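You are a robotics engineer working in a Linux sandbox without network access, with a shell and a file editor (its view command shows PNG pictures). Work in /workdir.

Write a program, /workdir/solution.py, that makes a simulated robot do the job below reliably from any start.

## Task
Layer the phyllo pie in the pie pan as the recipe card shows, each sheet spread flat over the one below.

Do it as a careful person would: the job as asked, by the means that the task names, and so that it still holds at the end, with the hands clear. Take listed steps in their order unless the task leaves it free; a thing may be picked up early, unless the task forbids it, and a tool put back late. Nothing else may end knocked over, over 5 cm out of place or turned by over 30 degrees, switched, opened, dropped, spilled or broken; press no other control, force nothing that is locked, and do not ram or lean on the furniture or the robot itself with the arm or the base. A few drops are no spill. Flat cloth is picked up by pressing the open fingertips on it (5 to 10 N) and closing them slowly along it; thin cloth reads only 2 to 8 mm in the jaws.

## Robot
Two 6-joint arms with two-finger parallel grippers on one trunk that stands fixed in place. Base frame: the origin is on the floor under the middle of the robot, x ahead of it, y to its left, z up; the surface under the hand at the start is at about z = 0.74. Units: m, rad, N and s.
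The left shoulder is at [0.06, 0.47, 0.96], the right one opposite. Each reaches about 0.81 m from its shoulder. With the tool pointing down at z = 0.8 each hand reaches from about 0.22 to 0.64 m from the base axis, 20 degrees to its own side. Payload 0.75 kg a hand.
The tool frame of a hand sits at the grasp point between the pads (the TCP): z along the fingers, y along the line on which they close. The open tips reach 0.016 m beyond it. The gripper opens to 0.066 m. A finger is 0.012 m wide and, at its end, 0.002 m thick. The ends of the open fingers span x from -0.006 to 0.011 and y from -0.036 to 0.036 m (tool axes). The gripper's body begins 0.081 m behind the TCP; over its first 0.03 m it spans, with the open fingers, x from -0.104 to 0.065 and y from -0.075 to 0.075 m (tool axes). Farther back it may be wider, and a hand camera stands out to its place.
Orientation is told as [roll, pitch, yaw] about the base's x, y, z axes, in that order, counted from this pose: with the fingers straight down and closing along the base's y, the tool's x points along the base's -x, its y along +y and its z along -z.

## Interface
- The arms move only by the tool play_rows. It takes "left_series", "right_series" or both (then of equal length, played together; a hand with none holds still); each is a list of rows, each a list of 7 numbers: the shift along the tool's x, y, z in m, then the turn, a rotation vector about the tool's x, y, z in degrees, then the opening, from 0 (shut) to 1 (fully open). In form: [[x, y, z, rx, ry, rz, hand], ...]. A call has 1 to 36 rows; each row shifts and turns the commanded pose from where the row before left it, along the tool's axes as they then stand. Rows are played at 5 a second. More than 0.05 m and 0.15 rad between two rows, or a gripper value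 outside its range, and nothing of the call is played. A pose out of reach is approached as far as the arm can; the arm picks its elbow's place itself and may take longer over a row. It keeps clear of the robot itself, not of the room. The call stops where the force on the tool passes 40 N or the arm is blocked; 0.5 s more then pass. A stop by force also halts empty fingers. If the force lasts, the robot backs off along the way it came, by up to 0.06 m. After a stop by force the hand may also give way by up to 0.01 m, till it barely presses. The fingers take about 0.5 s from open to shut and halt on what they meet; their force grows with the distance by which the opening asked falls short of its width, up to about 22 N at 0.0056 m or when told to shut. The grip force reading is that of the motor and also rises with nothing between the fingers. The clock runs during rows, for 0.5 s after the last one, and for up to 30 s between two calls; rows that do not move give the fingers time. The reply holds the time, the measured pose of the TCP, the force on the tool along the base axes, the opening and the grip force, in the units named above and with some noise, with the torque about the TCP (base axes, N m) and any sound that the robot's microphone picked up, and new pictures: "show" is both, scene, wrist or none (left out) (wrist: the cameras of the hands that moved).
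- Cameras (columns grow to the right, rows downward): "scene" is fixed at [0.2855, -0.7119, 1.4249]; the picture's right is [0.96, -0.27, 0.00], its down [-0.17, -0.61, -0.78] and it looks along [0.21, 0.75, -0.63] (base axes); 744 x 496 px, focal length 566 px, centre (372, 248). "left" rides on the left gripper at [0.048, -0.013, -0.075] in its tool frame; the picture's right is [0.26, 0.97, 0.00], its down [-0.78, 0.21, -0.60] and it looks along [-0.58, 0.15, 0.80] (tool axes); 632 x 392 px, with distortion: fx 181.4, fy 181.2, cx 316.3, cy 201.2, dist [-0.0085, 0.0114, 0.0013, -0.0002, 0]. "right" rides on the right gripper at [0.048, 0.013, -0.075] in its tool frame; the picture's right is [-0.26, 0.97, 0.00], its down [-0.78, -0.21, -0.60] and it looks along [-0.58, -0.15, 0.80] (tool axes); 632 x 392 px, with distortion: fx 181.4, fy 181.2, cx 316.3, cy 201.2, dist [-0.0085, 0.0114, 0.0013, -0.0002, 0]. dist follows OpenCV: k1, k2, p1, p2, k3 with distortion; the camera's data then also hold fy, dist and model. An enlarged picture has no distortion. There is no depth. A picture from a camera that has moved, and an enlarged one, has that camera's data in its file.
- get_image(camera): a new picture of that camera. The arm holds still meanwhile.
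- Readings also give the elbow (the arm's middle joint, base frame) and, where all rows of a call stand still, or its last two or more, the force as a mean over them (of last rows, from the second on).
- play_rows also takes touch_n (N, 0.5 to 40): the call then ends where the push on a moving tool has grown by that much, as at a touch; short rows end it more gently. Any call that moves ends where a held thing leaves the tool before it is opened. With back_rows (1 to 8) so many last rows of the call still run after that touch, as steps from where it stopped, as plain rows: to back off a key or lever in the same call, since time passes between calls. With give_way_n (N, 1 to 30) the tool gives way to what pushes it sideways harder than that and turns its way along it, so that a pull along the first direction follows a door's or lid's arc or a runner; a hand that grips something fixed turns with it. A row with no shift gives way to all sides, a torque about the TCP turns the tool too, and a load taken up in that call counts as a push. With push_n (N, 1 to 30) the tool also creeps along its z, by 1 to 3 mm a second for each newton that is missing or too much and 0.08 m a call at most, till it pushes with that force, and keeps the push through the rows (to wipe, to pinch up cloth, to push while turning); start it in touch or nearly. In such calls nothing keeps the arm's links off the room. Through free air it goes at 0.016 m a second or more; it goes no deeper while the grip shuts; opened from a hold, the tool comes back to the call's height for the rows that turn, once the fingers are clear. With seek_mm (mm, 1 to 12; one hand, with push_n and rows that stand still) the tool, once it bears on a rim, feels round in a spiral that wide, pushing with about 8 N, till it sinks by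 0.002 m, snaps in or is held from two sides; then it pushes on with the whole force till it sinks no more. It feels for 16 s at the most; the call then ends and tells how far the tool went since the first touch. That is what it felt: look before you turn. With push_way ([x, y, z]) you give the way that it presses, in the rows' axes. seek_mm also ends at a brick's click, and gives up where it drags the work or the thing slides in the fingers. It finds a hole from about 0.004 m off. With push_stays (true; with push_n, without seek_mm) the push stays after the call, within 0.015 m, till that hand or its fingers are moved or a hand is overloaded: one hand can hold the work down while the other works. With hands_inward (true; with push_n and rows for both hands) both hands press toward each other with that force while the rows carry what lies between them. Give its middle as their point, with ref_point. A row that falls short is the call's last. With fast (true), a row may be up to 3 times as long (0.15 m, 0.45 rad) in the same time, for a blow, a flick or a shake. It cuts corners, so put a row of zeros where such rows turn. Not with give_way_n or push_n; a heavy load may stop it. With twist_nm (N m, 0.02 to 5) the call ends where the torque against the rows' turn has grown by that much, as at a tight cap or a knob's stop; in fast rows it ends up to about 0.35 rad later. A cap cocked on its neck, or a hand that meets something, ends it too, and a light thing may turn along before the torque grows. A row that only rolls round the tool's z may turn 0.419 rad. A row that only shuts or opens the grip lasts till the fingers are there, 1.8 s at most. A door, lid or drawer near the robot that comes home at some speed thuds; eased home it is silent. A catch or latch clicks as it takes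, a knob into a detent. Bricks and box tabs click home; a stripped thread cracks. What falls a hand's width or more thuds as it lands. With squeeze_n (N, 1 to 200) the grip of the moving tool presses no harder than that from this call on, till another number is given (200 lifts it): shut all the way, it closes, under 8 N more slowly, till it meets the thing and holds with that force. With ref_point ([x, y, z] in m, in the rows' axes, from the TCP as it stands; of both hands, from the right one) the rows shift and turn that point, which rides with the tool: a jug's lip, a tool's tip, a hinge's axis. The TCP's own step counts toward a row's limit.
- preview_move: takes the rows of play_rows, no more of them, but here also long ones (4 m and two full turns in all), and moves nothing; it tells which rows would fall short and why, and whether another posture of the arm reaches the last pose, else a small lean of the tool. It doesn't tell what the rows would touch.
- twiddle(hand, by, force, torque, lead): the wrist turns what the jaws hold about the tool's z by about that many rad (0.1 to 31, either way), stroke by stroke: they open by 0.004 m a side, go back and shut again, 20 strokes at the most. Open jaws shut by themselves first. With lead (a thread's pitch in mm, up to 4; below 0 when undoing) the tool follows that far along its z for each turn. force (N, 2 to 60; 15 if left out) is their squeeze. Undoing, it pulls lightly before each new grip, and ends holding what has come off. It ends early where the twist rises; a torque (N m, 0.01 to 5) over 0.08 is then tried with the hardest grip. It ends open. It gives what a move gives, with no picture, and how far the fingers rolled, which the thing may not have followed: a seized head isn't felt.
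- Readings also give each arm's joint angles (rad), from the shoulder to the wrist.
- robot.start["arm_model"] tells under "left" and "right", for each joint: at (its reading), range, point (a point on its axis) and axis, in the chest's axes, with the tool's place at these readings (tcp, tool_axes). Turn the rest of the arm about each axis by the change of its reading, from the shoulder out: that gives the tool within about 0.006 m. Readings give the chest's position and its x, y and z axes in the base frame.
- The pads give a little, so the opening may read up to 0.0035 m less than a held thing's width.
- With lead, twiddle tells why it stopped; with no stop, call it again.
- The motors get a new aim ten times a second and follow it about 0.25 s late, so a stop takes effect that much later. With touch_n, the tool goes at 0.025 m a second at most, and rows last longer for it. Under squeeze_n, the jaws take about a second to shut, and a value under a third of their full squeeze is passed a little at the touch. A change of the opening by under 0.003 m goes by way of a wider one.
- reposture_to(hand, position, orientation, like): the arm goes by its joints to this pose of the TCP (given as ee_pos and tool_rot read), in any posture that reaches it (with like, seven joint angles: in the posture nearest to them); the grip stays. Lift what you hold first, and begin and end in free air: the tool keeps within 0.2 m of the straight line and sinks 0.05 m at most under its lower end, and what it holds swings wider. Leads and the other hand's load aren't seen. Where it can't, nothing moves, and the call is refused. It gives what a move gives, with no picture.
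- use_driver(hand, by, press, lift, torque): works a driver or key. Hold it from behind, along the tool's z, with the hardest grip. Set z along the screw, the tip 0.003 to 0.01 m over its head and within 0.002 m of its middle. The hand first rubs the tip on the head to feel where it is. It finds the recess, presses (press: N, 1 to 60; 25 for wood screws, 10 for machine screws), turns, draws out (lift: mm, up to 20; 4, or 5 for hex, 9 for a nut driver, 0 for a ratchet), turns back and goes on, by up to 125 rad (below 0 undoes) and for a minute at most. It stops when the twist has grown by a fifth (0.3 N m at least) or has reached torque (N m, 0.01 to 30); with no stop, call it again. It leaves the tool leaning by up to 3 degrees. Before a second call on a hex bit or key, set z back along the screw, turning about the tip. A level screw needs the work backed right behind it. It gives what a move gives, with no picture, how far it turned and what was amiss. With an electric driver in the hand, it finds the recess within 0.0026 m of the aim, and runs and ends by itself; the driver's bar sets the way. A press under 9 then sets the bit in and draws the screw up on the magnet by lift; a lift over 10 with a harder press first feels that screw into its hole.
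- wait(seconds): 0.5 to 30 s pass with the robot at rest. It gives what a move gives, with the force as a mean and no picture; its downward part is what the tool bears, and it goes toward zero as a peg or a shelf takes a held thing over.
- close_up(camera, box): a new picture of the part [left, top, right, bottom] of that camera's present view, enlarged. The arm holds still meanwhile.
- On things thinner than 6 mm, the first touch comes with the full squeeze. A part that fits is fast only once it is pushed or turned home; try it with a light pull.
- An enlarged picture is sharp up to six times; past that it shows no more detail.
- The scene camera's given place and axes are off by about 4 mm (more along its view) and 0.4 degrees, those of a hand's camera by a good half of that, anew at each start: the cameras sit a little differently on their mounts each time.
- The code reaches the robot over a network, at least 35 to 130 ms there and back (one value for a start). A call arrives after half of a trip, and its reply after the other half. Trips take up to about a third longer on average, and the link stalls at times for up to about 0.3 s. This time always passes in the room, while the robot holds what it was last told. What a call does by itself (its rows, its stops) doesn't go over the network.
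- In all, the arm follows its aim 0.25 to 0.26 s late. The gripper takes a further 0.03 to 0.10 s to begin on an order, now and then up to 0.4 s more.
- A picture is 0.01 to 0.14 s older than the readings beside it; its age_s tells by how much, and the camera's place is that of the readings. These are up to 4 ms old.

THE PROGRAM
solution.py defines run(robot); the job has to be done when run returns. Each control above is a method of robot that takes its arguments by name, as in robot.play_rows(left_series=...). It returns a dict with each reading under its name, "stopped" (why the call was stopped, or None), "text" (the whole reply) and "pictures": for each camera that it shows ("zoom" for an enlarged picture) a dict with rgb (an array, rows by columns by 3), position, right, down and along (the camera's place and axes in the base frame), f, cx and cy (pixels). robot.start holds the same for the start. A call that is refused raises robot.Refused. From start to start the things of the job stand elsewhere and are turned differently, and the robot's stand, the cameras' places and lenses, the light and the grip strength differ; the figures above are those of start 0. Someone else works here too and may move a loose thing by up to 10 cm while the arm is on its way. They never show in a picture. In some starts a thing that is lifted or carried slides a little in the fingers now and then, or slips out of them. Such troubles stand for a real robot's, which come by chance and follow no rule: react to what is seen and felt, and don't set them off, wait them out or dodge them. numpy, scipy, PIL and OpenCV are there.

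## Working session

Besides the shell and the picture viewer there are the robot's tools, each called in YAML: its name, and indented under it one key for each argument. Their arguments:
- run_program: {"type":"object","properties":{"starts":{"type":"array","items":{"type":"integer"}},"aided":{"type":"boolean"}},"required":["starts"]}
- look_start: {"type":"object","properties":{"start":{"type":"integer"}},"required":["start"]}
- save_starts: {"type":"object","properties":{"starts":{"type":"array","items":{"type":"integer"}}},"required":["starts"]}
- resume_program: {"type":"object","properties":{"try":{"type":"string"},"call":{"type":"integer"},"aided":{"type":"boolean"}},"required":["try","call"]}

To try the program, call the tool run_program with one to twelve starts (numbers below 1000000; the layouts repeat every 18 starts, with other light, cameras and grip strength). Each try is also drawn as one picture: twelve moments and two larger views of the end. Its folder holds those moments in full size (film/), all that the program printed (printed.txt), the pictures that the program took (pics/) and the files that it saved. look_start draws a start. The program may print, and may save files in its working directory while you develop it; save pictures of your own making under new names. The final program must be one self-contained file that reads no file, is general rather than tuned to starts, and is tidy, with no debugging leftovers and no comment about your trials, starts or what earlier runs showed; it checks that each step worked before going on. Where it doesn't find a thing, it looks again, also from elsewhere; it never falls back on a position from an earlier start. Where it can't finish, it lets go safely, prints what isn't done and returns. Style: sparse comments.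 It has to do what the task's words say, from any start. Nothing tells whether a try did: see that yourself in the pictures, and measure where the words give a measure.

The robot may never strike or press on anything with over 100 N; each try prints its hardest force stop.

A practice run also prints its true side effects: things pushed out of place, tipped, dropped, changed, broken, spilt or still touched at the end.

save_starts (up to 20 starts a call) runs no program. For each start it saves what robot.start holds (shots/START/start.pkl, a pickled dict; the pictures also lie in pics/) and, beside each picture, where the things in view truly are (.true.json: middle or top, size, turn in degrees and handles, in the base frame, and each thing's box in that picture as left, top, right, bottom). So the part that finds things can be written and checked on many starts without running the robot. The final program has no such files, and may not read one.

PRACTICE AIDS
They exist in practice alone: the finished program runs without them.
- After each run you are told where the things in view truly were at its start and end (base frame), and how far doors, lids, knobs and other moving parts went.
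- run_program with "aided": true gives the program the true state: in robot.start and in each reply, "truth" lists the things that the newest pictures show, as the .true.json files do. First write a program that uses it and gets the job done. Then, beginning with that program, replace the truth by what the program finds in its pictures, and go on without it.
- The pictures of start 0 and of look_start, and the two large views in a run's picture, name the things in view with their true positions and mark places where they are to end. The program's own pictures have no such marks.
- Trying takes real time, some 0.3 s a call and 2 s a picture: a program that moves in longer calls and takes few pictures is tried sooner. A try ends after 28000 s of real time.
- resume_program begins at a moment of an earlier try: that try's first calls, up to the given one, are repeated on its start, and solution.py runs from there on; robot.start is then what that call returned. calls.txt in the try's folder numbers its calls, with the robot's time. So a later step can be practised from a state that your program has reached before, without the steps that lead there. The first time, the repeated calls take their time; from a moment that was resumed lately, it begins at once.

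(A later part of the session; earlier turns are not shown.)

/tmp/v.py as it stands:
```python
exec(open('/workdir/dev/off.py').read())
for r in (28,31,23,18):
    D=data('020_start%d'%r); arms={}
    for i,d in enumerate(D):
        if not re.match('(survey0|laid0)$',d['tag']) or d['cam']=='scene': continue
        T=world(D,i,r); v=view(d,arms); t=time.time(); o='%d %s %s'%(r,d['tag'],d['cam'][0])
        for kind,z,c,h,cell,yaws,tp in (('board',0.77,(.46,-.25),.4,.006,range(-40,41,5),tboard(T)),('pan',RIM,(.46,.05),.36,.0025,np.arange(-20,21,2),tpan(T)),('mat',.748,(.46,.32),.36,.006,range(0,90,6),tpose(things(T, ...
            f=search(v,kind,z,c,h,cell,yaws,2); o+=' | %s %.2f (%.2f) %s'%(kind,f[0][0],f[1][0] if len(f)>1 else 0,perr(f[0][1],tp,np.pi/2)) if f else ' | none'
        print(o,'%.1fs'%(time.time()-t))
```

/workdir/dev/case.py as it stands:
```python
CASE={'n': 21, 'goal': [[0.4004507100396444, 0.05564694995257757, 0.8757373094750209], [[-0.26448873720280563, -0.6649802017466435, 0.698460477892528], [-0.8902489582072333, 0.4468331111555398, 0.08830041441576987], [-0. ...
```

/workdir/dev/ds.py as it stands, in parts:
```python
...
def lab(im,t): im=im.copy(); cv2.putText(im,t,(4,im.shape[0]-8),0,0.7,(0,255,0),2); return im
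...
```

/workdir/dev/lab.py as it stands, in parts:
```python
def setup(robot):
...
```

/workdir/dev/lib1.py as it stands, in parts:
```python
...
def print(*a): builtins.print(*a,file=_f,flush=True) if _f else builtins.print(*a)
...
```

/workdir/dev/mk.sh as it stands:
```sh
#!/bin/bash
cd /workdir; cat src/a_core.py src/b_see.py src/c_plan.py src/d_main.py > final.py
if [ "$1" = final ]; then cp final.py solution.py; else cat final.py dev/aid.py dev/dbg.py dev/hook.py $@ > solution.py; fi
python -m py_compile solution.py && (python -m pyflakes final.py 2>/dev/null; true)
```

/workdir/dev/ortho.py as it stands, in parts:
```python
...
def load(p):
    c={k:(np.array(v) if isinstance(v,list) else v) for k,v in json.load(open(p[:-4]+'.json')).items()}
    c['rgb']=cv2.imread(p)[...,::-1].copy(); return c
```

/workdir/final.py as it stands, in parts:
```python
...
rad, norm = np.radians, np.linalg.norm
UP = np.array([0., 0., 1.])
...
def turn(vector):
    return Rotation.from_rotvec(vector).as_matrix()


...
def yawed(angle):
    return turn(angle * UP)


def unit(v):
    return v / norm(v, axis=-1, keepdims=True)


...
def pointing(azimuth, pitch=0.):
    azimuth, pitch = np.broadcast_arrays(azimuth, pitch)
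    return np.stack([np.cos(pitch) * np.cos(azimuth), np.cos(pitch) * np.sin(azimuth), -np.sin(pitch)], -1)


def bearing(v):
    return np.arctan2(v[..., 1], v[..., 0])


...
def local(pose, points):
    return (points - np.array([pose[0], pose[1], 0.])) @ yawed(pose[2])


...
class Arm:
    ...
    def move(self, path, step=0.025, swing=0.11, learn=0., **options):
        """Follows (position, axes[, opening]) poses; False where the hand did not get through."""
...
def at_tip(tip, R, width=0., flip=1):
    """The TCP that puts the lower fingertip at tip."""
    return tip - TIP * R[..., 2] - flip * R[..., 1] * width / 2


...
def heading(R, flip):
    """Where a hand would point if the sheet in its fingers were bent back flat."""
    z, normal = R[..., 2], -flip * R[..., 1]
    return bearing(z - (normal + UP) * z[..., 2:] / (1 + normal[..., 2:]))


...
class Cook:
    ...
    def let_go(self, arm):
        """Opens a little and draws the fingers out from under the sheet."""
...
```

```bash
cd /workdir && cat dev/hook.py && cat dev/q6.py && cat dev/q13.py && cat dev/lg.sh
```

```text
import traceback
def near(T,x):
    c=[t for t in things(T,{'mat':'filling board','board':'dough board'}.get(x.kind,x.kind)) if 'centre' in t]
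    return min(c,key=lambda t:norm(np.array(t['centre'][:2])-x.pose[:2])) if c else None
def terr(x,T):
    t=near(T,x)
    if t is None: return '?'
    b=tsheet(t) if x.kind=='sheet' else tpose(t,off=np.pi/2); a=x.pose
    return '%d,%d,%.0f'%(round((a[0]-b[0])*1e3),round((a[1]-b[1])*1e3),np.degrees(wrap(a[2]-b[2],np.pi/2)))
def hook(cls,name):
    def deco(f):
        old=getattr(cls,name); setattr(cls,name,lambda s,*a,**k:f(s,lambda:old(s,*a,**k),*a,**k))
    return deco
STATE=dict(n=0,step='',known={},pre=None)
def tag(s,t): STATE['n']+=1; s.robot.tag='%02d%s'%(STATE['n'],t)
def alltruth(s):
    T={}
    for x in s.robot.recent[-2:]:
        for t in x: T[t['name'],tuple(np.round(t.get('centre',0),2).ravel())]=t
    return list(T.values())
@hook(Cook,'survey')
def _(s,go,*a,**k):
    tag(s,'survey'); fail=None
    try: r=go()
    except Trouble as e: fail=e
    T=alltruth(s)
    if s.outlooks['left']!=OUTLOOKS[0]: log('  OUTLOOK',OUTLOOKS.index(s.outlooks['left']))
    if s.room is not STATE.get('room') and s.room: STATE['room']=s.room; log('room pan',terr(s.pan,T),'board',terr(s.board,T),'mat',terr(s.mat,T))
    for k in('pan','dough board','filling board'):
        for t in things(T,k)[:1]:
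            if k in STATE['known'] and norm(STATE['known'][k]-t['centre'])>0.004: log('  MOVED',k,(t['centre']-STATE['known'][k]).round(3))
            STATE['known'][k]=np.array(t['centre'])
    if STATE['pre'] and things(T,'pan'):
        kind,pre=STATE['pre']; STATE['pre']=None
        new=[t for t in things(T,kind) if 'centre' in t]
        if new and kind=='sheet':
            t=max(new,key=lambda t:min([norm(np.array(t['own_corners'])-k) for k in pre]+[9])); log(STATE['msg'],'=>',showk(t,tpan(T)),'f%.2f'%filled(s.views,s.pan,s.level))
        elif new:
            t=min(new,key=lambda t:norm(t['centre']-pre)); log(STATE['msg'],'=> PUT',((local(tpan(T),np.array(t['centre']))-0.744*UP)*1e3).round().astype(int),'t%d y%d'%(t['tilt'],round(wrap(t['yaw']+90-np.degrees(tpan(T)[2]),180))))
    STATE['T']=T
    if fail: raise fail
    return r
@hook(Cook,'close_look')
def _(s,go,view,th,*a):
    r=go(); T=s.robot.recent[-1]
    (log if not r or th[0].support<0.5 else lambda *a:builtins.print(*a,file=_calls))('   look',th[0].kind[0],'OK' if r else 'BAD','sup %.2f'%th[0].support,'err',terr(th[0],T),'pan',terr(s.pan,STATE['T']),'rest',np.degrees(view.value[:3]).round(1),(view.value[3:]*1e3).round().astype(int)); tag(s,'close'); return r
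@hook(Cook,'scoop')
def _(s,go,sheet):
    tag(s,'close'); T=STATE['T']; t=near(T,sheet); r=go()
    STATE['msg']='sheet '+(pinfo(r,sheet.pose[2])+' sw%d'%round(STATE['sw']) if r else 'MISSED')
    if not r: log(STATE['msg'])
    if r and t: STATE['pre']=('sheet',[np.array(x['own_corners']) for x in things(T,'sheet') if x is not t])
    return r
@hook(Cook,'pick')
def _(s,go,item,others,offset,*a):
    tag(s,'close'); t=near(STATE['T'],item); r=go()
    STATE['msg']='%s t%s '%(item.kind,t and t['tilt'])+('c%.0f pitch %.0f w %.1f'%(r.cost,np.degrees(np.arcsin(-r.take[1][2,2])),s.arms['left'].width*1e3) if r else 'MISSED w %.1f'%(s.arms['left'].width*1e3))
    if not r: log(STATE['msg'])
    STATE['pre']=r and (item.kind,s.slot(offset)); STATE['yaw']=r and np.arctan2(r.put[1][1,1],r.put[1][0,1])+np.pi/2 or 0
    return r
@hook(Arm,'move')
def _(s,go,path,**k):
    r=go()
    if k.get('learn') and k.get('step')==0.008: STATE['miss']=((s.reading()[0]-s.goal[0])*1e3).round().astype(int); builtins.print('   entry miss',STATE['miss'],file=_calls)
    return r
_swivel=swivel
def swivel(v,sh): a=_swivel(v,sh); STATE['sw']=np.degrees(a); return a
_drags=open('drag.pkl','wb')
@hook(Cook,'drag')
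def _(s,go,plan):
    arm=s.arms[plan.side]; other='left' if plan.side=='right' else 'right'; tag(s,'drag'); rec=[]; pre=STATE['pre']
    def snap():
        T=things(s.robot.get_image(camera=other).get('truth',[]),'sheet'); p,R=arm.pose()
        K=max([np.array(t['own_corners']) for t in T],key=lambda K:min([norm(K-k) for k in pre[1]]+[9])) if T and pre else None
        rec.append(dict(tip=p+TIP*R[:,2],R=R,w=arm.width,K=K))
    def mv(*a,**k):
        r=Arm.move(arm,*a,**k)
        if SNAP: snap()
        else: rec.append(dict(w=arm.width))
        return r
    if SNAP: snap()
    arm.move=mv
    try: r=go()
    finally: del arm.move
    W=[x['w']*1e3 for x in rec if x['w']<0.01]; STATE['msg']+=' w%.1f-%.1f'%(W[0],W[-1])
    pickle.dump(dict(plan=tuple(plan),rec=rec,pan=s.pan.pose,board=s.board.pose,level=s.level,T=STATE['T']),_drags); _drags.flush()
    return r
SNAP=False
_run=run
def run(robot):
    robot=Tap(robot); builtins_print=print
    globals()['print']=lambda *a:(log(*a),builtins.print(*a))
    try: _run(robot)
    except Exception: log(traceback.format_exc()[-700:])
    T=STATE['T']; pan=tpan(T); S=sorted([t for t in things(T,'sheet') if 'own_corners' in t],key=lambda t:t['centre'][2])
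    log('end t',round(robot.last['clock']),' | '.join(' '.join(showk(t,pan).split()[i] for i in(1,5,7)) for t in S))
exec(open('/workdir/dev/off.py').read())
import pickle,glob,collections
X=[]
for r in sys.argv[1:]:
    for f in glob.glob('/workdir/runs/%s_*/drag.pkl'%r):
        n=int(f.split('start')[1].split('/')[0]); fh=open(f,'rb'); k=0
        while True:
            try: d=pickle.load(fh)
            except EOFError: break
            k+=1; rec=d['rec']
            if len(rec)<6 or any(x.get('K') is None for x in rec[:6]): continue
            pan=tpan(d['T']); cost,side,flip,tips,axes=d['plan']
            K=np.array([local(pan,x['K'])*1e3-[0,0,744] for x in rec]); tip=np.array([local(pan,x['tip'])*1e3-[0,0,744] for x in rec])
            Rs=[yawed(-pan[2])@x['R'] for x in rec]
            X.append(dict(r=r,n=n,k=k,side=side,flip=flip,K=K,tip=tip,R=Rs,plan=d['plan'],pan=pan,epan=d['pan'],board=d['board'],w=[x['w'] for x in rec]))
pickle.dump(X,open('/tmp/q6.pkl','wb')); print(len(X))
exec(open('/workdir/dev/q7.py').read().split("if __name__")[0])
ex={'ns12':[dg(np.arccos(-x['flip']*x['R'][3][2,1])) for x in X],'nb12':[dg(bearing(-x['flip']*x['R'][3][:,1])) for x in X],'tx12':[x['tip'][3][0] for x in X],'tz12':[x['tip'][3][2] for x in X],'wing8':T['wing8'],'far8':[x['K'][2,2:,0].mean() for x in X]}
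names+=list(ex); A=np.c_[A,np.array(list(ex.values()),float).T]
y=np.array([242-norm(x['K'][3,0]-x['K'][3,3]) for x in X]); print(np.percentile(y,(5,25,50,75,95,100)))
typ=np.array([x['side'][0]+'%+d'%x['flip'] for x in X])
for t in('l+1','r+1','l-1'): m=typ==t; print(t,m.sum(),'slack',np.percentile(y[m],(25,50,75,90,100)),{n:round(A[m,names.index(n)].mean()) for n in('nb0','ns0','nb4','ns4','nb8','ns8','nb12','ns12','far8')})
for i in np.argsort(-y)[:10]: print(X[i]['r'],X[i]['n'],X[i]['k'],typ[i],round(y[i]),{n:round(A[i,names.index(n)]) for n in('y0','nb8','ns8','nb12','ns12','wing8','far8','tx12','tz12')})
y=np.minimum(y,30); m=np.ones(len(X),bool); cols=[]; print(y.std())
for _ in range(5):
    j=min((j for j in range(len(names)) if j not in cols),key=lambda j:loo(cols+[j],y,m)[0]); cols.append(j); e,c=loo(cols,y,m); print('   %.1f'%e,' '.join('%s %.2f'%(names[j],v) for j,v in zip(cols,c[1:])))
#!/bin/bash
for d in $(ls -d /workdir/runs/$1_start* | sort -t t -k4 -V); do echo "== $(basename $d)"; grep -v "${2:-^zzz}" $d/log.txt | cut -c1-${3:-150}; done
```

```bash
cd /workdir && ls runs | tail -8; cat runs/065*/log.txt; cat runs/064*/log.txt; cat runs/063*/log.txt | head -20; cat runs/062*/log.txt | head -20
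```

```text
060_start209
060_start210
060_start211
061_start204
062_start204
063_start204
064_start204
065_start204
8 [[-28, 9, 143], [-118, -73, 23], [103, -156, 1], [141, 7, 19]] 0.78 tip [ -7  10 122] az 8 pitch 45 nb -34 ns 54
9 [[-40, 17, 133], [-119, -84, 26], [108, -150, 3], [139, 16, 7]] 0.8 tip [-16  16 116] az 8 pitch 40 nb -26 ns 46
10 [[-47, 29, 130], [-118, -68, 9], [107, -140, 18], [138, 31, 0]] 0.81 tip [-24  29 111] az 9 pitch 40 nb -26 ns 46
11 [[-68, 43, 107], [-127, -74, 0], [108, -109, 19], [120, 64, 0]] 0.87 tip [-45  43  90] az 9 pitch 40 nb -28 ns 47
12 [[-90, 62, 80], [-155, -63, 26], [81, -85, 0], [77, 93, 0]] 0.86 tip [-69  61  61] az 8 pitch 45 nb -27 ns 51
13 [[-104, 70, 50], [-156, 19, 107], [8, -91, 0], [26, 86, 0]] 0.6 tip [-89  73  26] az 26 pitch 58 nb -33 ns 72
end t 38 0.60 -56,21 -18 | 1.00 5,-350 -24 | 1.00 20,-318 -24
12 [[-90, 62, 80], [-156, -63, 24], [78, -87, 0], [77, 91, 0]] 0.86 tip [-69  61  61] az 9 pitch 45 nb -27 ns 51
wait [[-91, 62, 80], [-157, -62, 24], [79, -86, 0], [77, 92, 0]] 0.86 tip [-69  61  61] az 9 pitch 45 nb -27 ns 51
row [[-95, 62, 70], [-172, -60, 35], [59, -82, 0], [52, 96, 0]] 0.83 tip [-75  62  50] az 10 pitch 47 nb -28 ns 54
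row [[-98, 65, 70], [-188, -46, 34], [41, -91, 0], [51, 87, 0]] 0.83 tip [-78  65  49] az 13 pitch 49 nb -29 ns 58
row [[-98, 65, 66], [-197, -35, 51], [19, -103, 0], [47, 72, 0]] 0.82 tip [-80  66  43] az 15 pitch 52 nb -30 ns 61
row [[-102, 68, 60], [-186, -32, 69], [11, -100, 0], [39, 75, 0]] 0.78 tip [-85  69  37] az 18 pitch 54 nb -31 ns 65
row [[-104, 69, 55], [-167, -16, 95], [18, -88, 0], [31, 89, 0]] 0.74 tip [-87  71  31] az 22 pitch 56 nb -32 ns 68
row [[-104, 70, 51], [-152, 16, 111], [17, -83, 0], [24, 95, 0]] 0.62 tip [-89  73  27] az 26 pitch 58 nb -33 ns 72
end t 42 0.62 -54,24 -14 | 1.00 5,-350 -24 | 1.00 20,-318 -24
room pan -2,2,1 board ? mat ?
    [[-41, -162, 55], [-113, -316, 22], [111, -411, 27], [180, -247, 26]] tip [ -17 -172   40]
    [[0, -130, 158], [-115, -206, 50], [82, -341, 27], [175, -190, 22]] tip [  19 -138  138]
    [[-27, 9, 143], [-116, -71, 20], [102, -157, -4], [142, 2, 23]] tip [ -7  10 122]
    [[-90, 62, 80], [-155, -64, 25], [79, -87, 0], [78, 91, 0]] tip [-69  61  61]
    [[-104, 70, 51], [-158, 19, 112], [9, -91, 0], [26, 86, 0]] tip [-89  73  27]
    [[-133, 72, 73], [-195, -71, 40], [32, -88, 0], [27, 91, 0]] tip [-113   52   39]
    [[-190, 78, 30], [-198, -85, 11], [38, -86, 0], [30, 92, 0]] tip [-112   54  142]
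  OUTLOOK 3
sheet r+1 c 20 s6,42 g8,35 e50,58 sw2 w1.2-1.2 => open 0.96 short -20 mid -80,0 yaw 2 z [30 12  0  0] f0.85
Stopped: cannot see the sheet lie spread in the pan. Not done: sheet.
end t 63 0.96 -80,0 2 | 1.00 5,-350 -24 | 1.00 20,-318 -24
room pan -2,2,0 board ? mat ?
4 [[2, -127, 155], [-115, -211, 58], [70, -352, 27], [177, -210, 24]] 0.82 tip [  19 -138  137] az -14 pitch 40 nb -53 ns 47
8 [[-26, 14, 140], [-113, -88, 32], [109, -181, 0], [175, -18, 17]] 0.85 tip [ -7  10 122] az 8 pitch 45 nb -30 ns 52
9 [[-35, 18, 136], [-116, -84, 24], [109, -170, 11], [167, -2, 18]] 0.84 tip [-16  15 118] az 14 pitch 45 nb -26 ns 53
10 [[-41, 31, 130], [-119, -87, 29], [110, -136, 27], [140, 33, 11]] 0.78 tip [-24  30 111] az 15 pitch 44 nb -26 ns 53
  wait [[-41, 32, 130], [-117, -88, 30], [110, -136, 27], [140, 33, 11]] 0.78 tip [-24  30 111] az 15 pitch 44 nb -26 ns 53
11 [[-64, 45, 107], [-124, -83, 8], [112, -112, 23], [133, 57, 0]] 0.86 tip [-45  43  89] az 15 pitch 45 nb -27 ns 54
  wait [[-62, 44, 109], [-123, -86, 10], [118, -108, 12], [130, 69, 0]] 0.88 tip [-45  43  89] az 15 pitch 45 nb -27 ns 54
12 [[-91, 65, 74], [-119, -95, 2], [124, -107, 5], [131, 71, 0]] 0.99 tip [-70  61  59] az 9 pitch 40 nb -29 ns 47
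  wait [[-90, 65, 75], [-119, -95, 2], [124, -107, 5], [131, 71, 0]] 0.99 tip [-70  61  59] az 9 pitch 40 nb -29 ns 47
13 [[-103, 74, 47], [-139, -88, 13], [103, -106, 1], [114, 71, 10]] 0.99 tip [-91  73  24] az 26 pitch 58 nb -31 ns 71
sheet r+1 c 20 s6,42 g8,35 e50,58 sw0 => open 1.00 short -3 mid -5,-13 yaw -2 z [21  0  0  0] f1.07
The pie is layered.
end t 55 1.00 -5,-13 -2 | 1.00 6,-349 -25 | 1.00 21,-313 -26
```

View /workdir/runs/065_start204/seq.png

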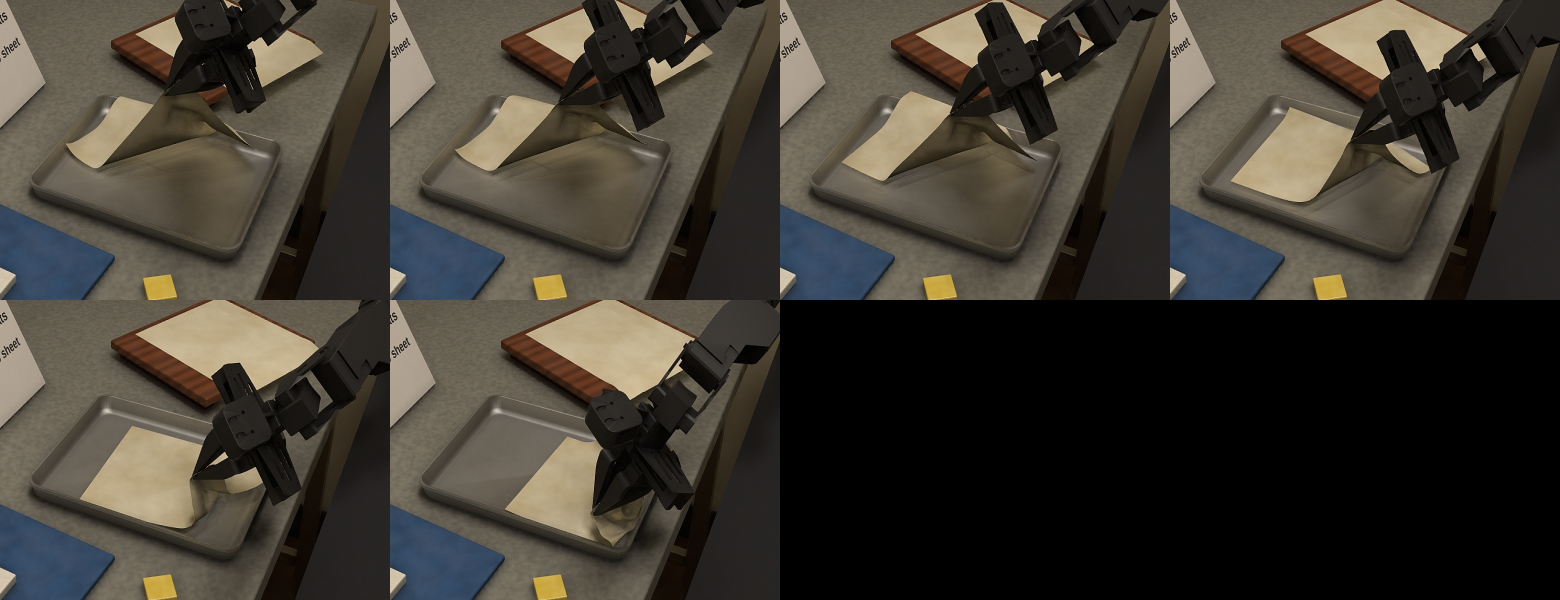

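```bash
cd /workdir && cat > dev/e2.py <<'E'

def _run(robot):
    cook,arm,plan,path,snap=setup(robot); pan=np.array(CASE['pan'])
    tips,axes=[t.copy() for t in plan.tips],[None]+[a.copy() for a in plan.axes[2:]]
    exec(VAR)
    path=[(at_tip(t,R),R) for t,R in zip(tips[1:],axes[1:])]
    for i in range(START,13,4):
        arm.move(path[i:i+4],step=0.012,swing=0.07); snap(min(i+4,13),False)
    cook.let_go(arm); snap('end',False)
E
cat > dev/var.sh <<'E'
#!/bin/bash
cd /workdir; printf 'START=%s\nVAR="""%s"""\n' "$1" "$2" > dev/v.py; dev/mk.sh dev/case.py dev/lab.py dev/v.py dev/e2.py
E
chmod +x dev/var.sh; dev/var.sh 8 'axes[12]=axes[11]'; python - <<'E'
import numpy as np
exec(open('/workdir/dev/off.py').read())
exec(open('/workdir/dev/case.py').read())
pan=np.array(CASE['pan'])
for i,(t,R) in enumerate(zip(CASE['plan'][3],CASE['plan'][4][1:])):
    R=yawed(-pan[2])@np.array(R); print(i,(local(pan,np.array(t))*1e3-[0,0,744]).round(),np.degrees([bearing(R[:,2]),np.arcsin(-R[2,2]),bearing(-R[:,1]),np.arccos(-R[2,1]),heading(R,1)]).round())
E
```

```text
0 [ -21. -173.   38.] [-16.  35. -53.  42. -24.]
1 [ -12. -185.   82.] [-22.  40. -58.  46. -31.]
2 [  -1. -190.  116.] [-16.  45. -60.  54. -31.]
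3 [   6. -182.  133.] [-16.  45. -57.  53. -30.]
4 [  14. -140.  138.] [-16.  45. -54.  52. -28.]
5 [ 23. -73. 141.] [-10.  45. -58.  56. -26.]
6 [ 26. -20. 140.] [ -4.  45. -59.  60. -24.]
7 [ 11.   4. 134.] [  2.  45. -50.  58. -16.]
8 [ -9.  11. 125.] [  8.  45. -35.  54.  -7.]
9 [-18.  16. 120.] [  8.  40. -28.  46.  -2.]
10 [-26.  28. 112.] [  8.  40. -29.  46.  -2.]
11 [-47.  41.  91.] [  8.  40. -31.  47.  -2.]
12 [-71.  60.  61.] [  8.  45. -29.  51.  -4.]
13 [-91.  74.  26.] [ 26.  58. -35.  73.  -8.]
```

resume_program:
  try: "063_start204"
  call: 21
  aided: true

```text
start 204: the program ran to its end; ended at 39 s after 7 calls; force stops 0; side effects: none; picture: runs/066_start204/film.png
truly, at the start (base frame, m): half phyllo sheet middle [0.429, -0.298, 0.77], its own corners [[0.354, -0.169, 0.763], [0.284, -0.333, 0.763], [0.506, -0.428, 0.77], [0.576, -0.264, 0.77]], 100% lying open; half phyllo sheet middle [0.443, -0.266, 0.77], its own corners [[0.368, -0.137, 0.762], [0.297, -0.301, 0.763], [0.52, -0.396, 0.771], [0.59, -0.232, 0.77]], 100% lying open; half phyllo sheet middle [0.457, -0.234, 0.77], its own corners [[0.381, -0.105, 0.762], [0.311, -0.268, 0.764], [0.533, -0.364, 0.771], [0.603, -0.2, 0.77]], 100% lying open; butter pat middle [0.442, 0.459, 0.745], turned -168.0 degrees; butter pat middle [0.336, 0.234, 0.745], turned -144.0 degrees; feta slice middle [0.513, 0.338, 0.753], turned 178.0 degrees; feta slice middle [0.306, 0.332, 0.745], turned -75.0 degrees; pie pan middle [0.418, 0.052, 0.752], turned -89.0 degrees; dough board middle [0.461, -0.274, 0.755], turned -113.0 degrees; filling board middle [0.511, 0.304, 0.744], turned -94.0 degrees
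truly, at the end (base frame, m): half phyllo sheet middle [0.429, -0.298, 0.77], its own corners [[0.354, -0.169, 0.762], [0.283, -0.332, 0.763], [0.505, -0.428, 0.77], [0.576, -0.264, 0.77]], 100% lying open; half phyllo sheet middle [0.443, -0.265, 0.77], its own corners [[0.369, -0.136, 0.761], [0.297, -0.299, 0.763], [0.519, -0.395, 0.771], [0.59, -0.232, 0.77]], 100% lying open; half phyllo sheet middle [0.348, 0.056, 0.747], its own corners [[0.358, 0.127, 0.753], [0.354, -0.028, 0.745], [0.444, -0.03, 0.744], [0.44, 0.148, 0.744]], 72% lying open; butter pat middle [0.442, 0.459, 0.745], turned -168.0 degrees; butter pat middle [0.336, 0.234, 0.745], turned -144.0 degrees; feta slice middle [0.513, 0.338, 0.753], turned 178.0 degrees; feta slice middle [0.306, 0.332, 0.745], turned -75.0 degrees; pie pan middle [0.418, 0.052, 0.752], turned -89.0 degrees; filling board middle [0.511, 0.304, 0.744], turned -94.0 degrees; dough board middle [0.461, -0.274, 0.755], turned -113.0 degrees
```

```bash
cd /workdir && cat runs/066*/log.txt; cat >> dev/e2.py <<'E'
def twisted(R,deg,dpitch=0):
    """the same heading, the normal turned about the vertical by deg and flatter by dpitch"""
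    n=-R[:,1]; n2=pointing(bearing(n)+rad(deg),np.arccos(n[2])-rad(dpitch)-np.pi/2)
    def flat(n): a=np.cross(n,UP); return turn(unit(a)*np.arccos(n[2]))
    return flat(n2).T@flat(n)@R
def slid(t,pan,dx,dy,dz): return t+yawed(pan[2])@np.array([dx,dy,dz])/1e3
E
dev/var.sh 8 'for i in range(9,13): axes[i]=twisted(axes[i],-18)'
```

```text
12 [[-92, 61, 78], [-148, -66, 23], [87, -86, 0], [82, 93, 0]] 0.86 tip [-69  60  60] az 9 pitch 40 nb -28 ns 47
13 [[-104, 69, 50], [-176, -1, 94], [20, -84, 0], [26, 94, 0]] 0.67 tip [-88  72  26] az 26 pitch 58 nb -33 ns 72
end [[-59, 76, 9], [-65, -79, 1], [25, -82, 0], [24, 96, 0]] 0.72 tip [-112   54  142] az 27 pitch 57 nb -33 ns 73
end t 39 0.72 -19,3 5 | 1.00 5,-350 -24 | 1.00 20,-318 -24
```

resume_program:
  try: "063_start204"
  call: 21
  aided: true

```text
start 204: the program ran to its end; ended at 40 s after 7 calls; force stops 0; side effects: none; picture: runs/067_start204/film.png
truly, at the start (base frame, m): half phyllo sheet middle [0.429, -0.298, 0.77], its own corners [[0.354, -0.169, 0.763], [0.284, -0.333, 0.763], [0.506, -0.428, 0.77], [0.576, -0.264, 0.77]], 100% lying open; half phyllo sheet middle [0.443, -0.266, 0.77], its own corners [[0.368, -0.137, 0.762], [0.297, -0.301, 0.763], [0.52, -0.396, 0.771], [0.59, -0.232, 0.77]], 100% lying open; half phyllo sheet middle [0.457, -0.234, 0.77], its own corners [[0.381, -0.105, 0.762], [0.311, -0.268, 0.764], [0.533, -0.364, 0.771], [0.603, -0.2, 0.77]], 100% lying open; butter pat middle [0.442, 0.459, 0.745], turned -168.0 degrees; butter pat middle [0.336, 0.234, 0.745], turned -144.0 degrees; feta slice middle [0.513, 0.338, 0.753], turned 178.0 degrees; feta slice middle [0.306, 0.332, 0.745], turned -75.0 degrees; pie pan middle [0.418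, 0.052, 0.752], turned -89.0 degrees; dough board middle [0.461, -0.274, 0.755], turned -113.0 degrees; filling board middle [0.511, 0.304, 0.744], turned -94.0 degrees
truly, at the end (base frame, m): half phyllo sheet middle [0.429, -0.298, 0.77], its own corners [[0.354, -0.169, 0.762], [0.283, -0.332, 0.763], [0.505, -0.428, 0.77], [0.576, -0.264, 0.77]], 100% lying open; half phyllo sheet middle [0.443, -0.265, 0.77], its own corners [[0.369, -0.136, 0.761], [0.297, -0.299, 0.763], [0.519, -0.395, 0.771], [0.59, -0.232, 0.77]], 100% lying open; half phyllo sheet middle [0.382, 0.062, 0.752], its own corners [[0.289, 0.144, 0.789], [0.252, 0.014, 0.769], [0.48, -0.047, 0.744], [0.514, 0.128, 0.748]], 92% lying open; butter pat middle [0.442, 0.459, 0.745], turned -168.0 degrees; butter pat middle [0.336, 0.234, 0.745], turned -144.0 degrees; feta slice middle [0.513, 0.338, 0.753], turned 178.0 degrees; feta slice middle [0.306, 0.332, 0.745], turned -75.0 degrees; pie pan middle [0.418, 0.052, 0.752], turned -89.0 degrees; filling board middle [0.511, 0.304, 0.744], turned -94.0 degrees; dough board middle [0.461, -0.274, 0.755], turned -113.0 degrees
```

```bash
cd /workdir && cat runs/067*/log.txt; dev/var.sh 8 'for i,dz in zip((9,10,11,12),(-20,-30,-25,-10)): tips[i]=slid(tips[i],pan,dz*.6,-dz*.2,dz)'
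```

```text
12 [[-93, 61, 77], [-16, -23, 22], [86, -84, 0], [90, 94, 0]] 0.75 tip [-68  61  61] az 10 pitch 34 nb -45 ns 51
13 [[-104, 72, 50], [-135, 20, 104], [38, -95, 0], [76, 50, 56]] 0.62 tip [-91  75  26] az 27 pitch 57 nb -33 ns 72
end [[-127, 94, 45], [-167, -35, 25], [60, -100, 0], [97, 74, 4]] 0.92 tip [-112   55  142] az 27 pitch 57 nb -33 ns 73
end t 40 0.92 -34,8 -11 | 1.00 5,-350 -24 | 1.00 20,-318 -24
```

resume_program:
  try: "063_start204"
  call: 21
  aided: true

```text
start 204: the program ran to its end; ended at 39 s after 7 calls; force stops 0; side effects: none; picture: runs/068_start204/film.png
truly, at the start (base frame, m): half phyllo sheet middle [0.429, -0.298, 0.77], its own corners [[0.354, -0.169, 0.763], [0.284, -0.333, 0.763], [0.506, -0.428, 0.77], [0.576, -0.264, 0.77]], 100% lying open; half phyllo sheet middle [0.443, -0.266, 0.77], its own corners [[0.368, -0.137, 0.762], [0.297, -0.301, 0.763], [0.52, -0.396, 0.771], [0.59, -0.232, 0.77]], 100% lying open; half phyllo sheet middle [0.457, -0.234, 0.77], its own corners [[0.381, -0.105, 0.762], [0.311, -0.268, 0.764], [0.533, -0.364, 0.771], [0.603, -0.2, 0.77]], 100% lying open; butter pat middle [0.442, 0.459, 0.745], turned -168.0 degrees; butter pat middle [0.336, 0.234, 0.745], turned -144.0 degrees; feta slice middle [0.513, 0.338, 0.753], turned 178.0 degrees; feta slice middle [0.306, 0.332, 0.745], turned -75.0 degrees; pie pan middle [0.418, 0.052, 0.752], turned -89.0 degrees; dough board middle [0.461, -0.274, 0.755], turned -113.0 degrees; filling board middle [0.511, 0.304, 0.744], turned -94.0 degrees
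truly, at the end (base frame, m): half phyllo sheet middle [0.429, -0.298, 0.77], its own corners [[0.354, -0.169, 0.762], [0.283, -0.332, 0.763], [0.505, -0.428, 0.77], [0.576, -0.264, 0.77]], 100% lying open; half phyllo sheet middle [0.443, -0.265, 0.77], its own corners [[0.369, -0.136, 0.761], [0.297, -0.299, 0.763], [0.519, -0.395, 0.771], [0.59, -0.232, 0.77]], 100% lying open; half phyllo sheet middle [0.349, 0.056, 0.747], its own corners [[0.355, 0.126, 0.754], [0.36, -0.026, 0.745], [0.451, -0.023, 0.744], [0.435, 0.154, 0.744]], 72% lying open; butter pat middle [0.442, 0.459, 0.745], turned -168.0 degrees; butter pat middle [0.336, 0.234, 0.745], turned -144.0 degrees; feta slice middle [0.513, 0.338, 0.753], turned 178.0 degrees; feta slice middle [0.306, 0.332, 0.745], turned -75.0 degrees; pie pan middle [0.418, 0.052, 0.752], turned -89.0 degrees; filling board middle [0.511, 0.304, 0.744], turned -94.0 degrees; dough board middle [0.461, -0.274, 0.755], turned -113.0 degrees
```

```bash
cd /workdir && cat runs/068*/log.txt
```

```text
12 [[-96, 63, 70], [-175, -56, 29], [57, -87, 0], [57, 91, 0]] 0.84 tip [-74  62  51] az 9 pitch 45 nb -27 ns 51
13 [[-104, 70, 51], [-160, 2, 101], [23, -78, 0], [24, 100, 0]] 0.67 tip [-89  73  27] az 26 pitch 58 nb -33 ns 72
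end [[-62, 75, 10], [-59, -77, 1], [32, -76, 0], [19, 102, 0]] 0.72 tip [-112   55  143] az 27 pitch 57 nb -33 ns 73
end t 39 0.72 -18,6 9 | 1.00 5,-350 -24 | 1.00 20,-318 -24
```

```bash
cd /workdir && export OMP_NUM_THREADS=1; ls -la /tmp/q6.pkl; cat dev/q7.py | head -40; python - <<'E'
import pickle,numpy as np,collections
X=pickle.load(open('/tmp/q6.pkl','rb')); print(collections.Counter(x['r'] for x in X))
E
python dev/q13.py
```

```text
-rw-r--r-- 1 agent agent 838793 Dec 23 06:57 /tmp/q6.pkl
exec(open('/workdir/dev/off.py').read())
import pickle,itertools
X=pickle.load(open('/tmp/q6.pkl','rb')); dg=np.degrees
def feats(x):
    K,R,fl=x['K'],x['R'],x['flip']; y0=dg(bearing(K[0,2]-K[0,1])); F={}
    F['y0']=y0; F['flip']=fl; F['side']=SIDE[x['side']]; F['k']=x['k']; F['first']=x['k']==1
    h0=dg(heading(R[0],fl)); F['ang']=h0-y0; F['turn']=dg(heading(R[2],fl))-h0+y0
    for s,nm in((0,'0'),(1,'4'),(2,'8')):
        n=-fl*R[s][:,1]; F['nb'+nm]=dg(bearing(n))-(y0 if s==0 else 0); F['ns'+nm]=dg(np.arccos(n[2])); F['pitch'+nm]=dg(np.arcsin(-R[s][2,2]))
    F['turn4']=dg(heading(R[1],fl))-h0+y0
    F['gap']=-K[0,0,1]/10; F['ax']=K[0,0,0]/10
    b=yawed(-rad(y0))@(x['tip'][0]-K[0,0]); F['bx'],F['by']=b[:2]
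    F['tx'],F['ty'],F['tz']=x['tip'][2]; F['w']=x['w'][2]*1e3
    return F
Fs=[feats(x) for x in X]; names=list(Fs[0]); A=np.array([[f[n] for n in names] for f in Fs],float)
T={'wing8':np.array([dg(bearing(x['K'][2,3]-x['K'][2,1])) for x in X]),'Bx8':np.array([x['K'][2,1,0] for x in X]),'yawE':np.array([dg(bearing(x['K'][-1,3]-x['K'][-1,0]+x['K'][-1,2]-x['K'][-1,1])) for x in X])}
def loo(cols,y,m):
    M=np.c_[np.ones(m.sum()),A[m][:,cols]]; H=M@np.linalg.pinv(M); c=np.linalg.pinv(M)@y[m]; return np.sqrt(np.mean(((y[m]-H@y[m])/(1-np.diag(H)+1e-9))**2)),c
if __name__=='__main__':
  print(dict(zip(names,A.std(0).round(1))))
  for t,y in T.items():
    m=np.ones(len(X),bool); cols=[]; print(t,'mean %.1f sd %.1f'%(y.mean(),y.std()),np.percentile(y,(0,5,95,100)))
    for _ in range(7):
        j=min((j for j in range(len(names)) if j not in cols),key=lambda j:loo(cols+[j],y,m)[0]); cols.append(j); e,c=loo(cols,y,m); print('   %.1f'%e,' '.join('%s %.2f'%(names[j],v) for j,v in zip(cols,c[1:])))
Counter({'039': 36, '042': 36, '038': 35, '057': 30, '037': 25, '043': 14, '045': 14})
[ 5.5  8.6 11.5 17.1 26.5 94. ]
l+1 84 slack [ 7.7 10.6 15.3 20.4 29.8] {'nb0': -41, 'ns0': 46, 'nb4': -59, 'ns4': 48, 'nb8': -41, 'ns8': 48, 'nb12': -37, 'ns12': 45, 'far8': 146}
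r+1 85 slack [ 9.4 12.6 18.1 21.9 94. ] {'nb0': -26, 'ns0': 48, 'nb4': -61, 'ns4': 53, 'nb8': -47, 'ns8': 56, 'nb12': -36, 'ns12': 49, 'far8': 165}
l-1 20 slack [ 9.1 11.3 18.4 24.4 27.5] {'nb0': -31, 'ns0': 43, 'nb4': -60, 'ns4': 50, 'nb8': -43, 'ns8': 51, 'nb12': -33, 'ns12': 50, 'far8': 161}
038 51 2 r+1 94 {'y0': 20, 'nb8': -38, 'ns8': 59, 'nb12': -23, 'ns12': 56, 'wing8': 33, 'far8': 149, 'tx12': -71, 'tz12': 64}
039 42 1 r+1 47 {'y0': -22, 'nb8': -35, 'ns8': 52, 'nb12': -24, 'ns12': 55, 'wing8': 14, 'far8': 149, 'tx12': -65, 'tz12': 61}
043 110 2 r+1 43 {'y0': -21, 'nb8': -42, 'ns8': 54, 'nb12': -38, 'ns12': 47, 'wing8': 10, 'far8': 116, 'tx12': -63, 'tz12': 66}
037 52 1 l+1 30 {'y0': -1, 'nb8': -40, 'ns8': 50, 'nb12': -41, 'ns12': 44, 'wing8': 3, 'far8': 132, 'tx12': -61, 'tz12': 63}
038 37 1 l+1 30 {'y0': -12, 'nb8': -38, 'ns8': 44, 'nb12': -37, 'ns12': 42, 'wing8': 15, 'far8': 169, 'tx12': -63, 'tz12': 64}
039 49 1 l-1 28 {'y0': 17, 'nb8': -37, 'ns8': 51, 'nb12': -34, 'ns12': 53, 'wing8': 28, 'far8': 187, 'tx12': -67, 'tz12': 66}
042 87 2 r+1 27 {'y0': 17, 'nb8': -63, 'ns8': 80, 'nb12': -44, 'ns12': 70, 'wing8': 23, 'far8': 180, 'tx12': -71, 'tz12': 61}
057 192 1 l-1 27 {'y0': -12, 'nb8': -41, 'ns8': 58, 'nb12': -32, 'ns12': 65, 'wing8': 21, 'far8': 164, 'tx12': -71, 'tz12': 63}
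037 49 1 l+1 27 {'y0': 9, 'nb8': -42, 'ns8': 45, 'nb12': -37, 'ns12': 46, 'wing8': 22, 'far8': 164, 'tx12': -72, 'tz12': 64}
057 186 3 l+1 27 {'y0': -24, 'nb8': -32, 'ns8': 52, 'nb12': -35, 'ns12': 49, 'wing8': 14, 'far8': 132, 'tx12': -76, 'tz12': 71}
6.263895326522691
   6.0 tz12 -0.46
   5.7 tz12 -0.54 bx -0.25
   5.5 tz12 -0.44 bx -0.40 tx12 0.36
   5.2 tz12 -0.39 bx -0.40 tx12 0.40 ns12 0.26
   5.1 tz12 -0.41 bx -0.53 tx12 0.45 ns12 0.28 ns0 -0.13
```

```bash
cd /workdir && export OMP_NUM_THREADS=1; cat > dev/q14.py <<'E'
exec(open('/workdir/dev/q7.py').read().split("if __name__")[0])
sl=lambda s,a,b,L:np.array([L-norm(x['K'][s,a]-x['K'][s,b]) for x in X])
pc=lambda v:np.percentile(v,(0,5,25,50,75,95,100)).round()
for s in (1,2,3): print('stage',4*s,'AD',pc(sl(s,0,3,242)),'AB',pc(sl(s,0,1,178)),'BD',pc(sl(s,1,3,300)),'AC',pc(sl(s,0,2,300)))
y=sl(3,0,3,242); 
for i in np.argsort(-y)[:4]: print(X[i]['r'],X[i]['n'],X[i]['k'],[[round(sl(s,a,b,L)[i]) for a,b,L in((0,3,242),(0,1,178),(1,3,300),(0,2,300))] for s in(1,2,3)]); print(X[i]['K'][1:4].round().astype(int).reshape(3,-1))
print(np.median([x['K'][1:5] for x in X],0).round().astype(int).reshape(4,-1))
print(np.std([x['K'][1:5] for x in X],0).round().astype(int).reshape(4,-1))
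y8=sl(2,0,3,242)
for i in np.argsort(-y8)[:14]: print(X[i]['r'],X[i]['n'],X[i]['k'],X[i]['side'][0],X[i]['flip'],round(y8[i]),round(y[i]),X[i]['K'][2].round().astype(int).tolist(),{n:round(A[i,names.index(n)]) for n in('y0','nb8','ns8')})
E
python dev/q14.py
```

```text
stage 4 AD [-1.  0.  2.  4.  8. 14. 19.] AB [-1. -0.  1.  2.  5. 10. 16.] BD [-1.  1.  6. 10. 15. 30. 51.] AC [ 8. 19. 28. 33. 37. 41. 47.]
stage 8 AD [-0.  2.  5. 11. 23. 44. 53.] AB [-1.  0.  1.  3.  6. 10. 14.] BD [  0.   3.   8.  12.  21.  38. 124.] AC [ 9. 19. 31. 41. 51. 63. 75.]
stage 12 AD [ 1.  5.  9. 12. 17. 27. 94.] AB [-1. -0.  1.  2.  5. 10. 98.] BD [ -1.   0.   2.   4.   7.  12. 131.] AC [ 9. 12. 16. 20. 25. 35. 65.]
038 51 2 [[3, 1, 9, 33], [42, 2, 21, 52], [94, 5, 44, 65]]
[[  26 -101  156  -84 -201   61  124 -313   26  195 -154   -4]
 [  -8   38  145  -81  -86   44  146 -112   20  153   66   29]
 [ -82   82   82  -76  -80   23  126    8    1   29  153   15]]
039 42 1 [[5, 3, 6, 33], [10, 7, 4, 33], [47, 98, 131, 53]]
[[   3 -128  154  -91 -248   68  109 -338   27  191 -180   20]
 [ -12   31  139 -103  -69   34  114 -161    4  184    0   20]
 [ -82   75   77  -50   16   34   91  -85    0   97   93    0]]
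043 110 2 [[11, 4, 12, 38], [38, 9, 27, 57], [43, 15, 26, 52]]
[[  -1 -144  158 -113 -207   40   72 -359   27  175 -214   26]
 [ -17   16  145 -120  -57   32   84 -163   16  149   -8   29]
 [ -80   67   82 -129  -66    2   86 -100    5  105   76   10]]
037 52 1 [[5, 3, 14, 32], [18, 9, 37, 38], [30, 14, 13, 36]]
[[ -23  -96  152 -127 -188   44   78 -297    6  150 -135   -4]
 [   3   44  139  -94  -23   17   97 -157    0  168   -7   -4]
 [ -72   92   77 -121  -45    0  117  -76    0  126  102    0]]
[[   8 -112  154  -92 -212   48  109 -315   26  188 -155    0]
 [  -8   33  143  -83  -77   34  136 -131   13  177   37   16]
 [ -80   78   80 -104  -80    7  136  -87    3  139   90    7]
 [-108   79   45 -115  -90    1  125  -85    0  120   93    1]]
[[26 22  3 31 29 16 46 34 12 27 45 16]
 [ 9  9  5 23 27 16 27 25 10 15 33 13]
 [ 6  6  5 14 11  8 13 17 10 11 16  9]
 [ 5  5  6 14 17 17 13 18  8 13 15  8]]
038 41 1 r 1 53 19 [[-3, 28, 137], [27, -83, 15], [115, -127, 25], [148, 44, 24]] {'y0': -2, 'nb8': -44, 'ns8': 53}
039 52 1 l 1 52 19 [[-2, 40, 140], [-107, -25, 24], [105, -125, 29], [156, 34, 35]] {'y0': -1, 'nb8': -38, 'ns8': 51}
038 41 2 r 1 49 12 [[-9, 41, 134], [-72, -87, 31], [164, -106, 16], [146, 71, 23]] {'y0': -11, 'nb8': -42, 'ns8': 53}
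043 109 2 l 1 46 7 [[-13, 36, 143], [-54, -125, 85], [117, -131, 22], [142, 37, 24]] {'y0': -8, 'nb8': -39, 'ns8': 48}
038 51 1 l 1 45 20 [[-2, 38, 136], [-99, -66, 34], [123, -144, 20], [163, 27, 30]] {'y0': 12, 'nb8': -41, 'ns8': 52}
043 116 1 r 1 45 12 [[-10, 32, 140], [-100, -71, 28], [125, -122, 24], [148, 49, 24]] {'y0': 2, 'nb8': -44, 'ns8': 53}
038 37 2 l 1 45 14 [[-5, 40, 143], [-71, -109, 77], [115, -128, 27], [153, 37, 26]] {'y0': -9, 'nb8': -37, 'ns8': 49}
039 23 2 r 1 44 16 [[-5, 37, 139], [-29, -114, 54], [153, -93, 29], [152, 85, 29]] {'y0': 2, 'nb8': -45, 'ns8': 53}
039 33 1 l 1 44 11 [[-6, 38, 147], [-85, -77, 43], [135, -103, 0], [141, 73, 19]] {'y0': 19, 'nb8': -39, 'ns8': 49}
042 61 1 l 1 44 13 [[2, 44, 141], [-99, -36, 25], [111, -137, 26], [167, 26, 33]] {'y0': 10, 'nb8': -49, 'ns8': 47}
038 37 3 l 1 44 11 [[-1, 37, 146], [-70, -113, 92], [135, -142, 17], [160, 34, 30]] {'y0': -9, 'nb8': -38, 'ns8': 49}
042 70 2 l 1 43 10 [[-9, 42, 141], [-108, -38, 31], [105, -142, 20], [158, 20, 35]] {'y0': -2, 'nb8': -40, 'ns8': 49}
045 134 2 r 1 43 7 [[-14, 39, 141], [-75, -108, 66], [132, -107, 7], [142, 69, 21]] {'y0': -3, 'nb8': -43, 'ns8': 47}
038 51 2 r 1 42 94 [[-8, 38, 145], [-81, -86, 44], [146, -112, 20], [153, 66, 29]] {'y0': 20, 'nb8': -38, 'ns8': 59}
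```

```bash
cd /workdir && export OMP_NUM_THREADS=1; cat > dev/q15.py <<'E'
exec(open('/workdir/dev/q7.py').read().split("if __name__")[0])
sl=lambda s,a,b,L:np.array([L-norm(x['K'][s,a]-x['K'][s,b]) for x in X])
def es(x,s,off):
    n=-x['flip']*x['R'][s][:,1]; yaw={2:-5,3:0}[s]
    return dg(np.arcsin(np.sin(np.arccos(n[2]))*np.cos(bearing(n)-rad(yaw)+off)))
L8,L12,N8,N12=(np.array([es(x,s,o) for x in X]) for o in(0,np.pi/2) for s in(2,3))
y=sl(3,0,3,242); yb=sl(3,0,1,178)
for nm,v in(('L8',L8),('L12',L12),('sum',(L8+L12)/2),('N8',N8),('N12',N12)):
    o=np.argsort(v); print(nm,' | '.join('%.0f-%.0f: %.0f max %.0f'%(v[c].min(),v[c].max(),np.median(y[c]),y[c].max()) for c in np.array_split(o,7)))
v=(L8+L12)/2
for i in np.argsort(-v)[:14]: print(X[i]['r'],X[i]['n'],X[i]['k'],X[i]['side'][0],X[i]['flip'],round(L8[i]),round(L12[i]),'slack',round(y[i]))
E
python dev/q15.py; dev/var.sh 8 'for i in range(9,13): axes[i]=twisted(axes[i],0,15)
log([float(strain(arm.side,at_tip(t,R),R).round(1)) for t,R in zip(tips[1:],axes[1:])])'
```

```text
L8 24-33: 15 max 27 | 33-35: 11 max 27 | 35-37: 11 max 30 | 37-38: 10 max 20 | 38-39: 11 max 30 | 39-41: 11 max 43 | 41-47: 12 max 94
L12 26-32: 11 max 30 | 32-33: 10 max 30 | 33-35: 11 max 27 | 35-36: 14 max 43 | 36-37: 10 max 22 | 38-41: 11 max 27 | 41-50: 15 max 94
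sum 28-33: 13 max 24 | 33-35: 10 max 30 | 35-36: 10 max 30 | 36-37: 14 max 21 | 37-38: 11 max 43 | 38-41: 12 max 24 | 41-48: 13 max 94
N8 17-23: 10 max 47 | 23-25: 10 max 28 | 25-27: 11 max 94 | 27-29: 11 max 23 | 29-30: 16 max 43 | 30-35: 12 max 24 | 35-60: 14 max 27
N12 13-22: 11 max 94 | 22-23: 11 max 23 | 23-24: 12 max 30 | 24-25: 9 max 23 | 25-27: 11 max 27 | 27-28: 12 max 43 | 28-48: 16 max 27
038 51 2 r 1 46 50 slack 94
042 66 1 l -1 46 50 slack 23
057 192 1 l -1 44 50 slack 27
037 42 1 r 1 47 45 slack 10
039 42 1 r 1 43 49 slack 47
038 42 1 r 1 42 49 slack 12
057 186 1 r 1 43 47 slack 12
039 42 3 l 1 46 43 slack 13
037 48 1 l -1 42 47 slack 24
039 33 3 r 1 45 44 slack 10
039 33 2 r 1 42 47 slack 4
039 48 1 l -1 41 47 slack 15
042 78 2 l 1 47 39 slack 7
039 43 2 r 1 41 44 slack 13
```

resume_program:
  try: "063_start204"
  call: 21
  aided: true

```text
start 204: the program ran to its end; ended at 41 s after 7 calls; force stops 0; side effects: none; picture: runs/069_start204/film.png
truly, at the start (base frame, m): half phyllo sheet middle [0.429, -0.298, 0.77], its own corners [[0.354, -0.169, 0.763], [0.284, -0.333, 0.763], [0.506, -0.428, 0.77], [0.576, -0.264, 0.77]], 100% lying open; half phyllo sheet middle [0.443, -0.266, 0.77], its own corners [[0.368, -0.137, 0.762], [0.297, -0.301, 0.763], [0.52, -0.396, 0.771], [0.59, -0.232, 0.77]], 100% lying open; half phyllo sheet middle [0.457, -0.234, 0.77], its own corners [[0.381, -0.105, 0.762], [0.311, -0.268, 0.764], [0.533, -0.364, 0.771], [0.603, -0.2, 0.77]], 100% lying open; butter pat middle [0.442, 0.459, 0.745], turned -168.0 degrees; butter pat middle [0.336, 0.234, 0.745], turned -144.0 degrees; feta slice middle [0.513, 0.338, 0.753], turned 178.0 degrees; feta slice middle [0.306, 0.332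, 0.745], turned -75.0 degrees; pie pan middle [0.418, 0.052, 0.752], turned -89.0 degrees; dough board middle [0.461, -0.274, 0.755], turned -113.0 degrees; filling board middle [0.511, 0.304, 0.744], turned -94.0 degrees
truly, at the end (base frame, m): half phyllo sheet middle [0.429, -0.298, 0.77], its own corners [[0.354, -0.169, 0.762], [0.283, -0.332, 0.763], [0.505, -0.428, 0.77], [0.576, -0.264, 0.77]], 100% lying open; half phyllo sheet middle [0.443, -0.265, 0.77], its own corners [[0.369, -0.136, 0.761], [0.297, -0.299, 0.763], [0.519, -0.395, 0.771], [0.59, -0.232, 0.77]], 100% lying open; half phyllo sheet middle [0.407, 0.042, 0.745], its own corners [[0.288, 0.132, 0.744], [0.283, -0.044, 0.744], [0.526, -0.05, 0.744], [0.53, 0.128, 0.744]], 100% lying open; butter pat middle [0.442, 0.459, 0.745], turned -168.0 degrees; butter pat middle [0.336, 0.234, 0.745], turned -144.0 degrees; feta slice middle [0.513, 0.338, 0.753], turned 178.0 degrees; feta slice middle [0.306, 0.332, 0.745], turned -75.0 degrees; pie pan middle [0.418, 0.052, 0.752], turned -89.0 degrees; filling board middle [0.511, 0.304, 0.744], turned -94.0 degrees; dough board middle [0.461, -0.274, 0.755], turned -113.0 degrees
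```

```bash
cd /workdir && cat runs/069*/log.txt
```

```text
[0.0, 0.0, 0.0, 0.0, 0.0, 0.0, 0.0, 0.0, 0.0, 0.0, 0.0, 0.3, 0.0]
12 [[-96, 63, 73], [-115, -95, 0], [128, -97, 0], [123, 81, 0]] 0.99 tip [-70  61  60] az 2 pitch 32 nb -27 ns 36
13 [[-105, 70, 49], [-140, -83, 11], [98, -107, 4], [112, 71, 3]] 1.0 tip [-90  73  25] az 26 pitch 58 nb -33 ns 72
end [[-129, 82, 0], [-137, -94, 0], [106, -104, 0], [113, 74, 0]] 1.0 tip [-112   55  143] az 27 pitch 57 nb -33 ns 73
end t 40 1.00 -11,-10 -2 | 1.00 5,-350 -24 | 1.00 20,-318 -24
```

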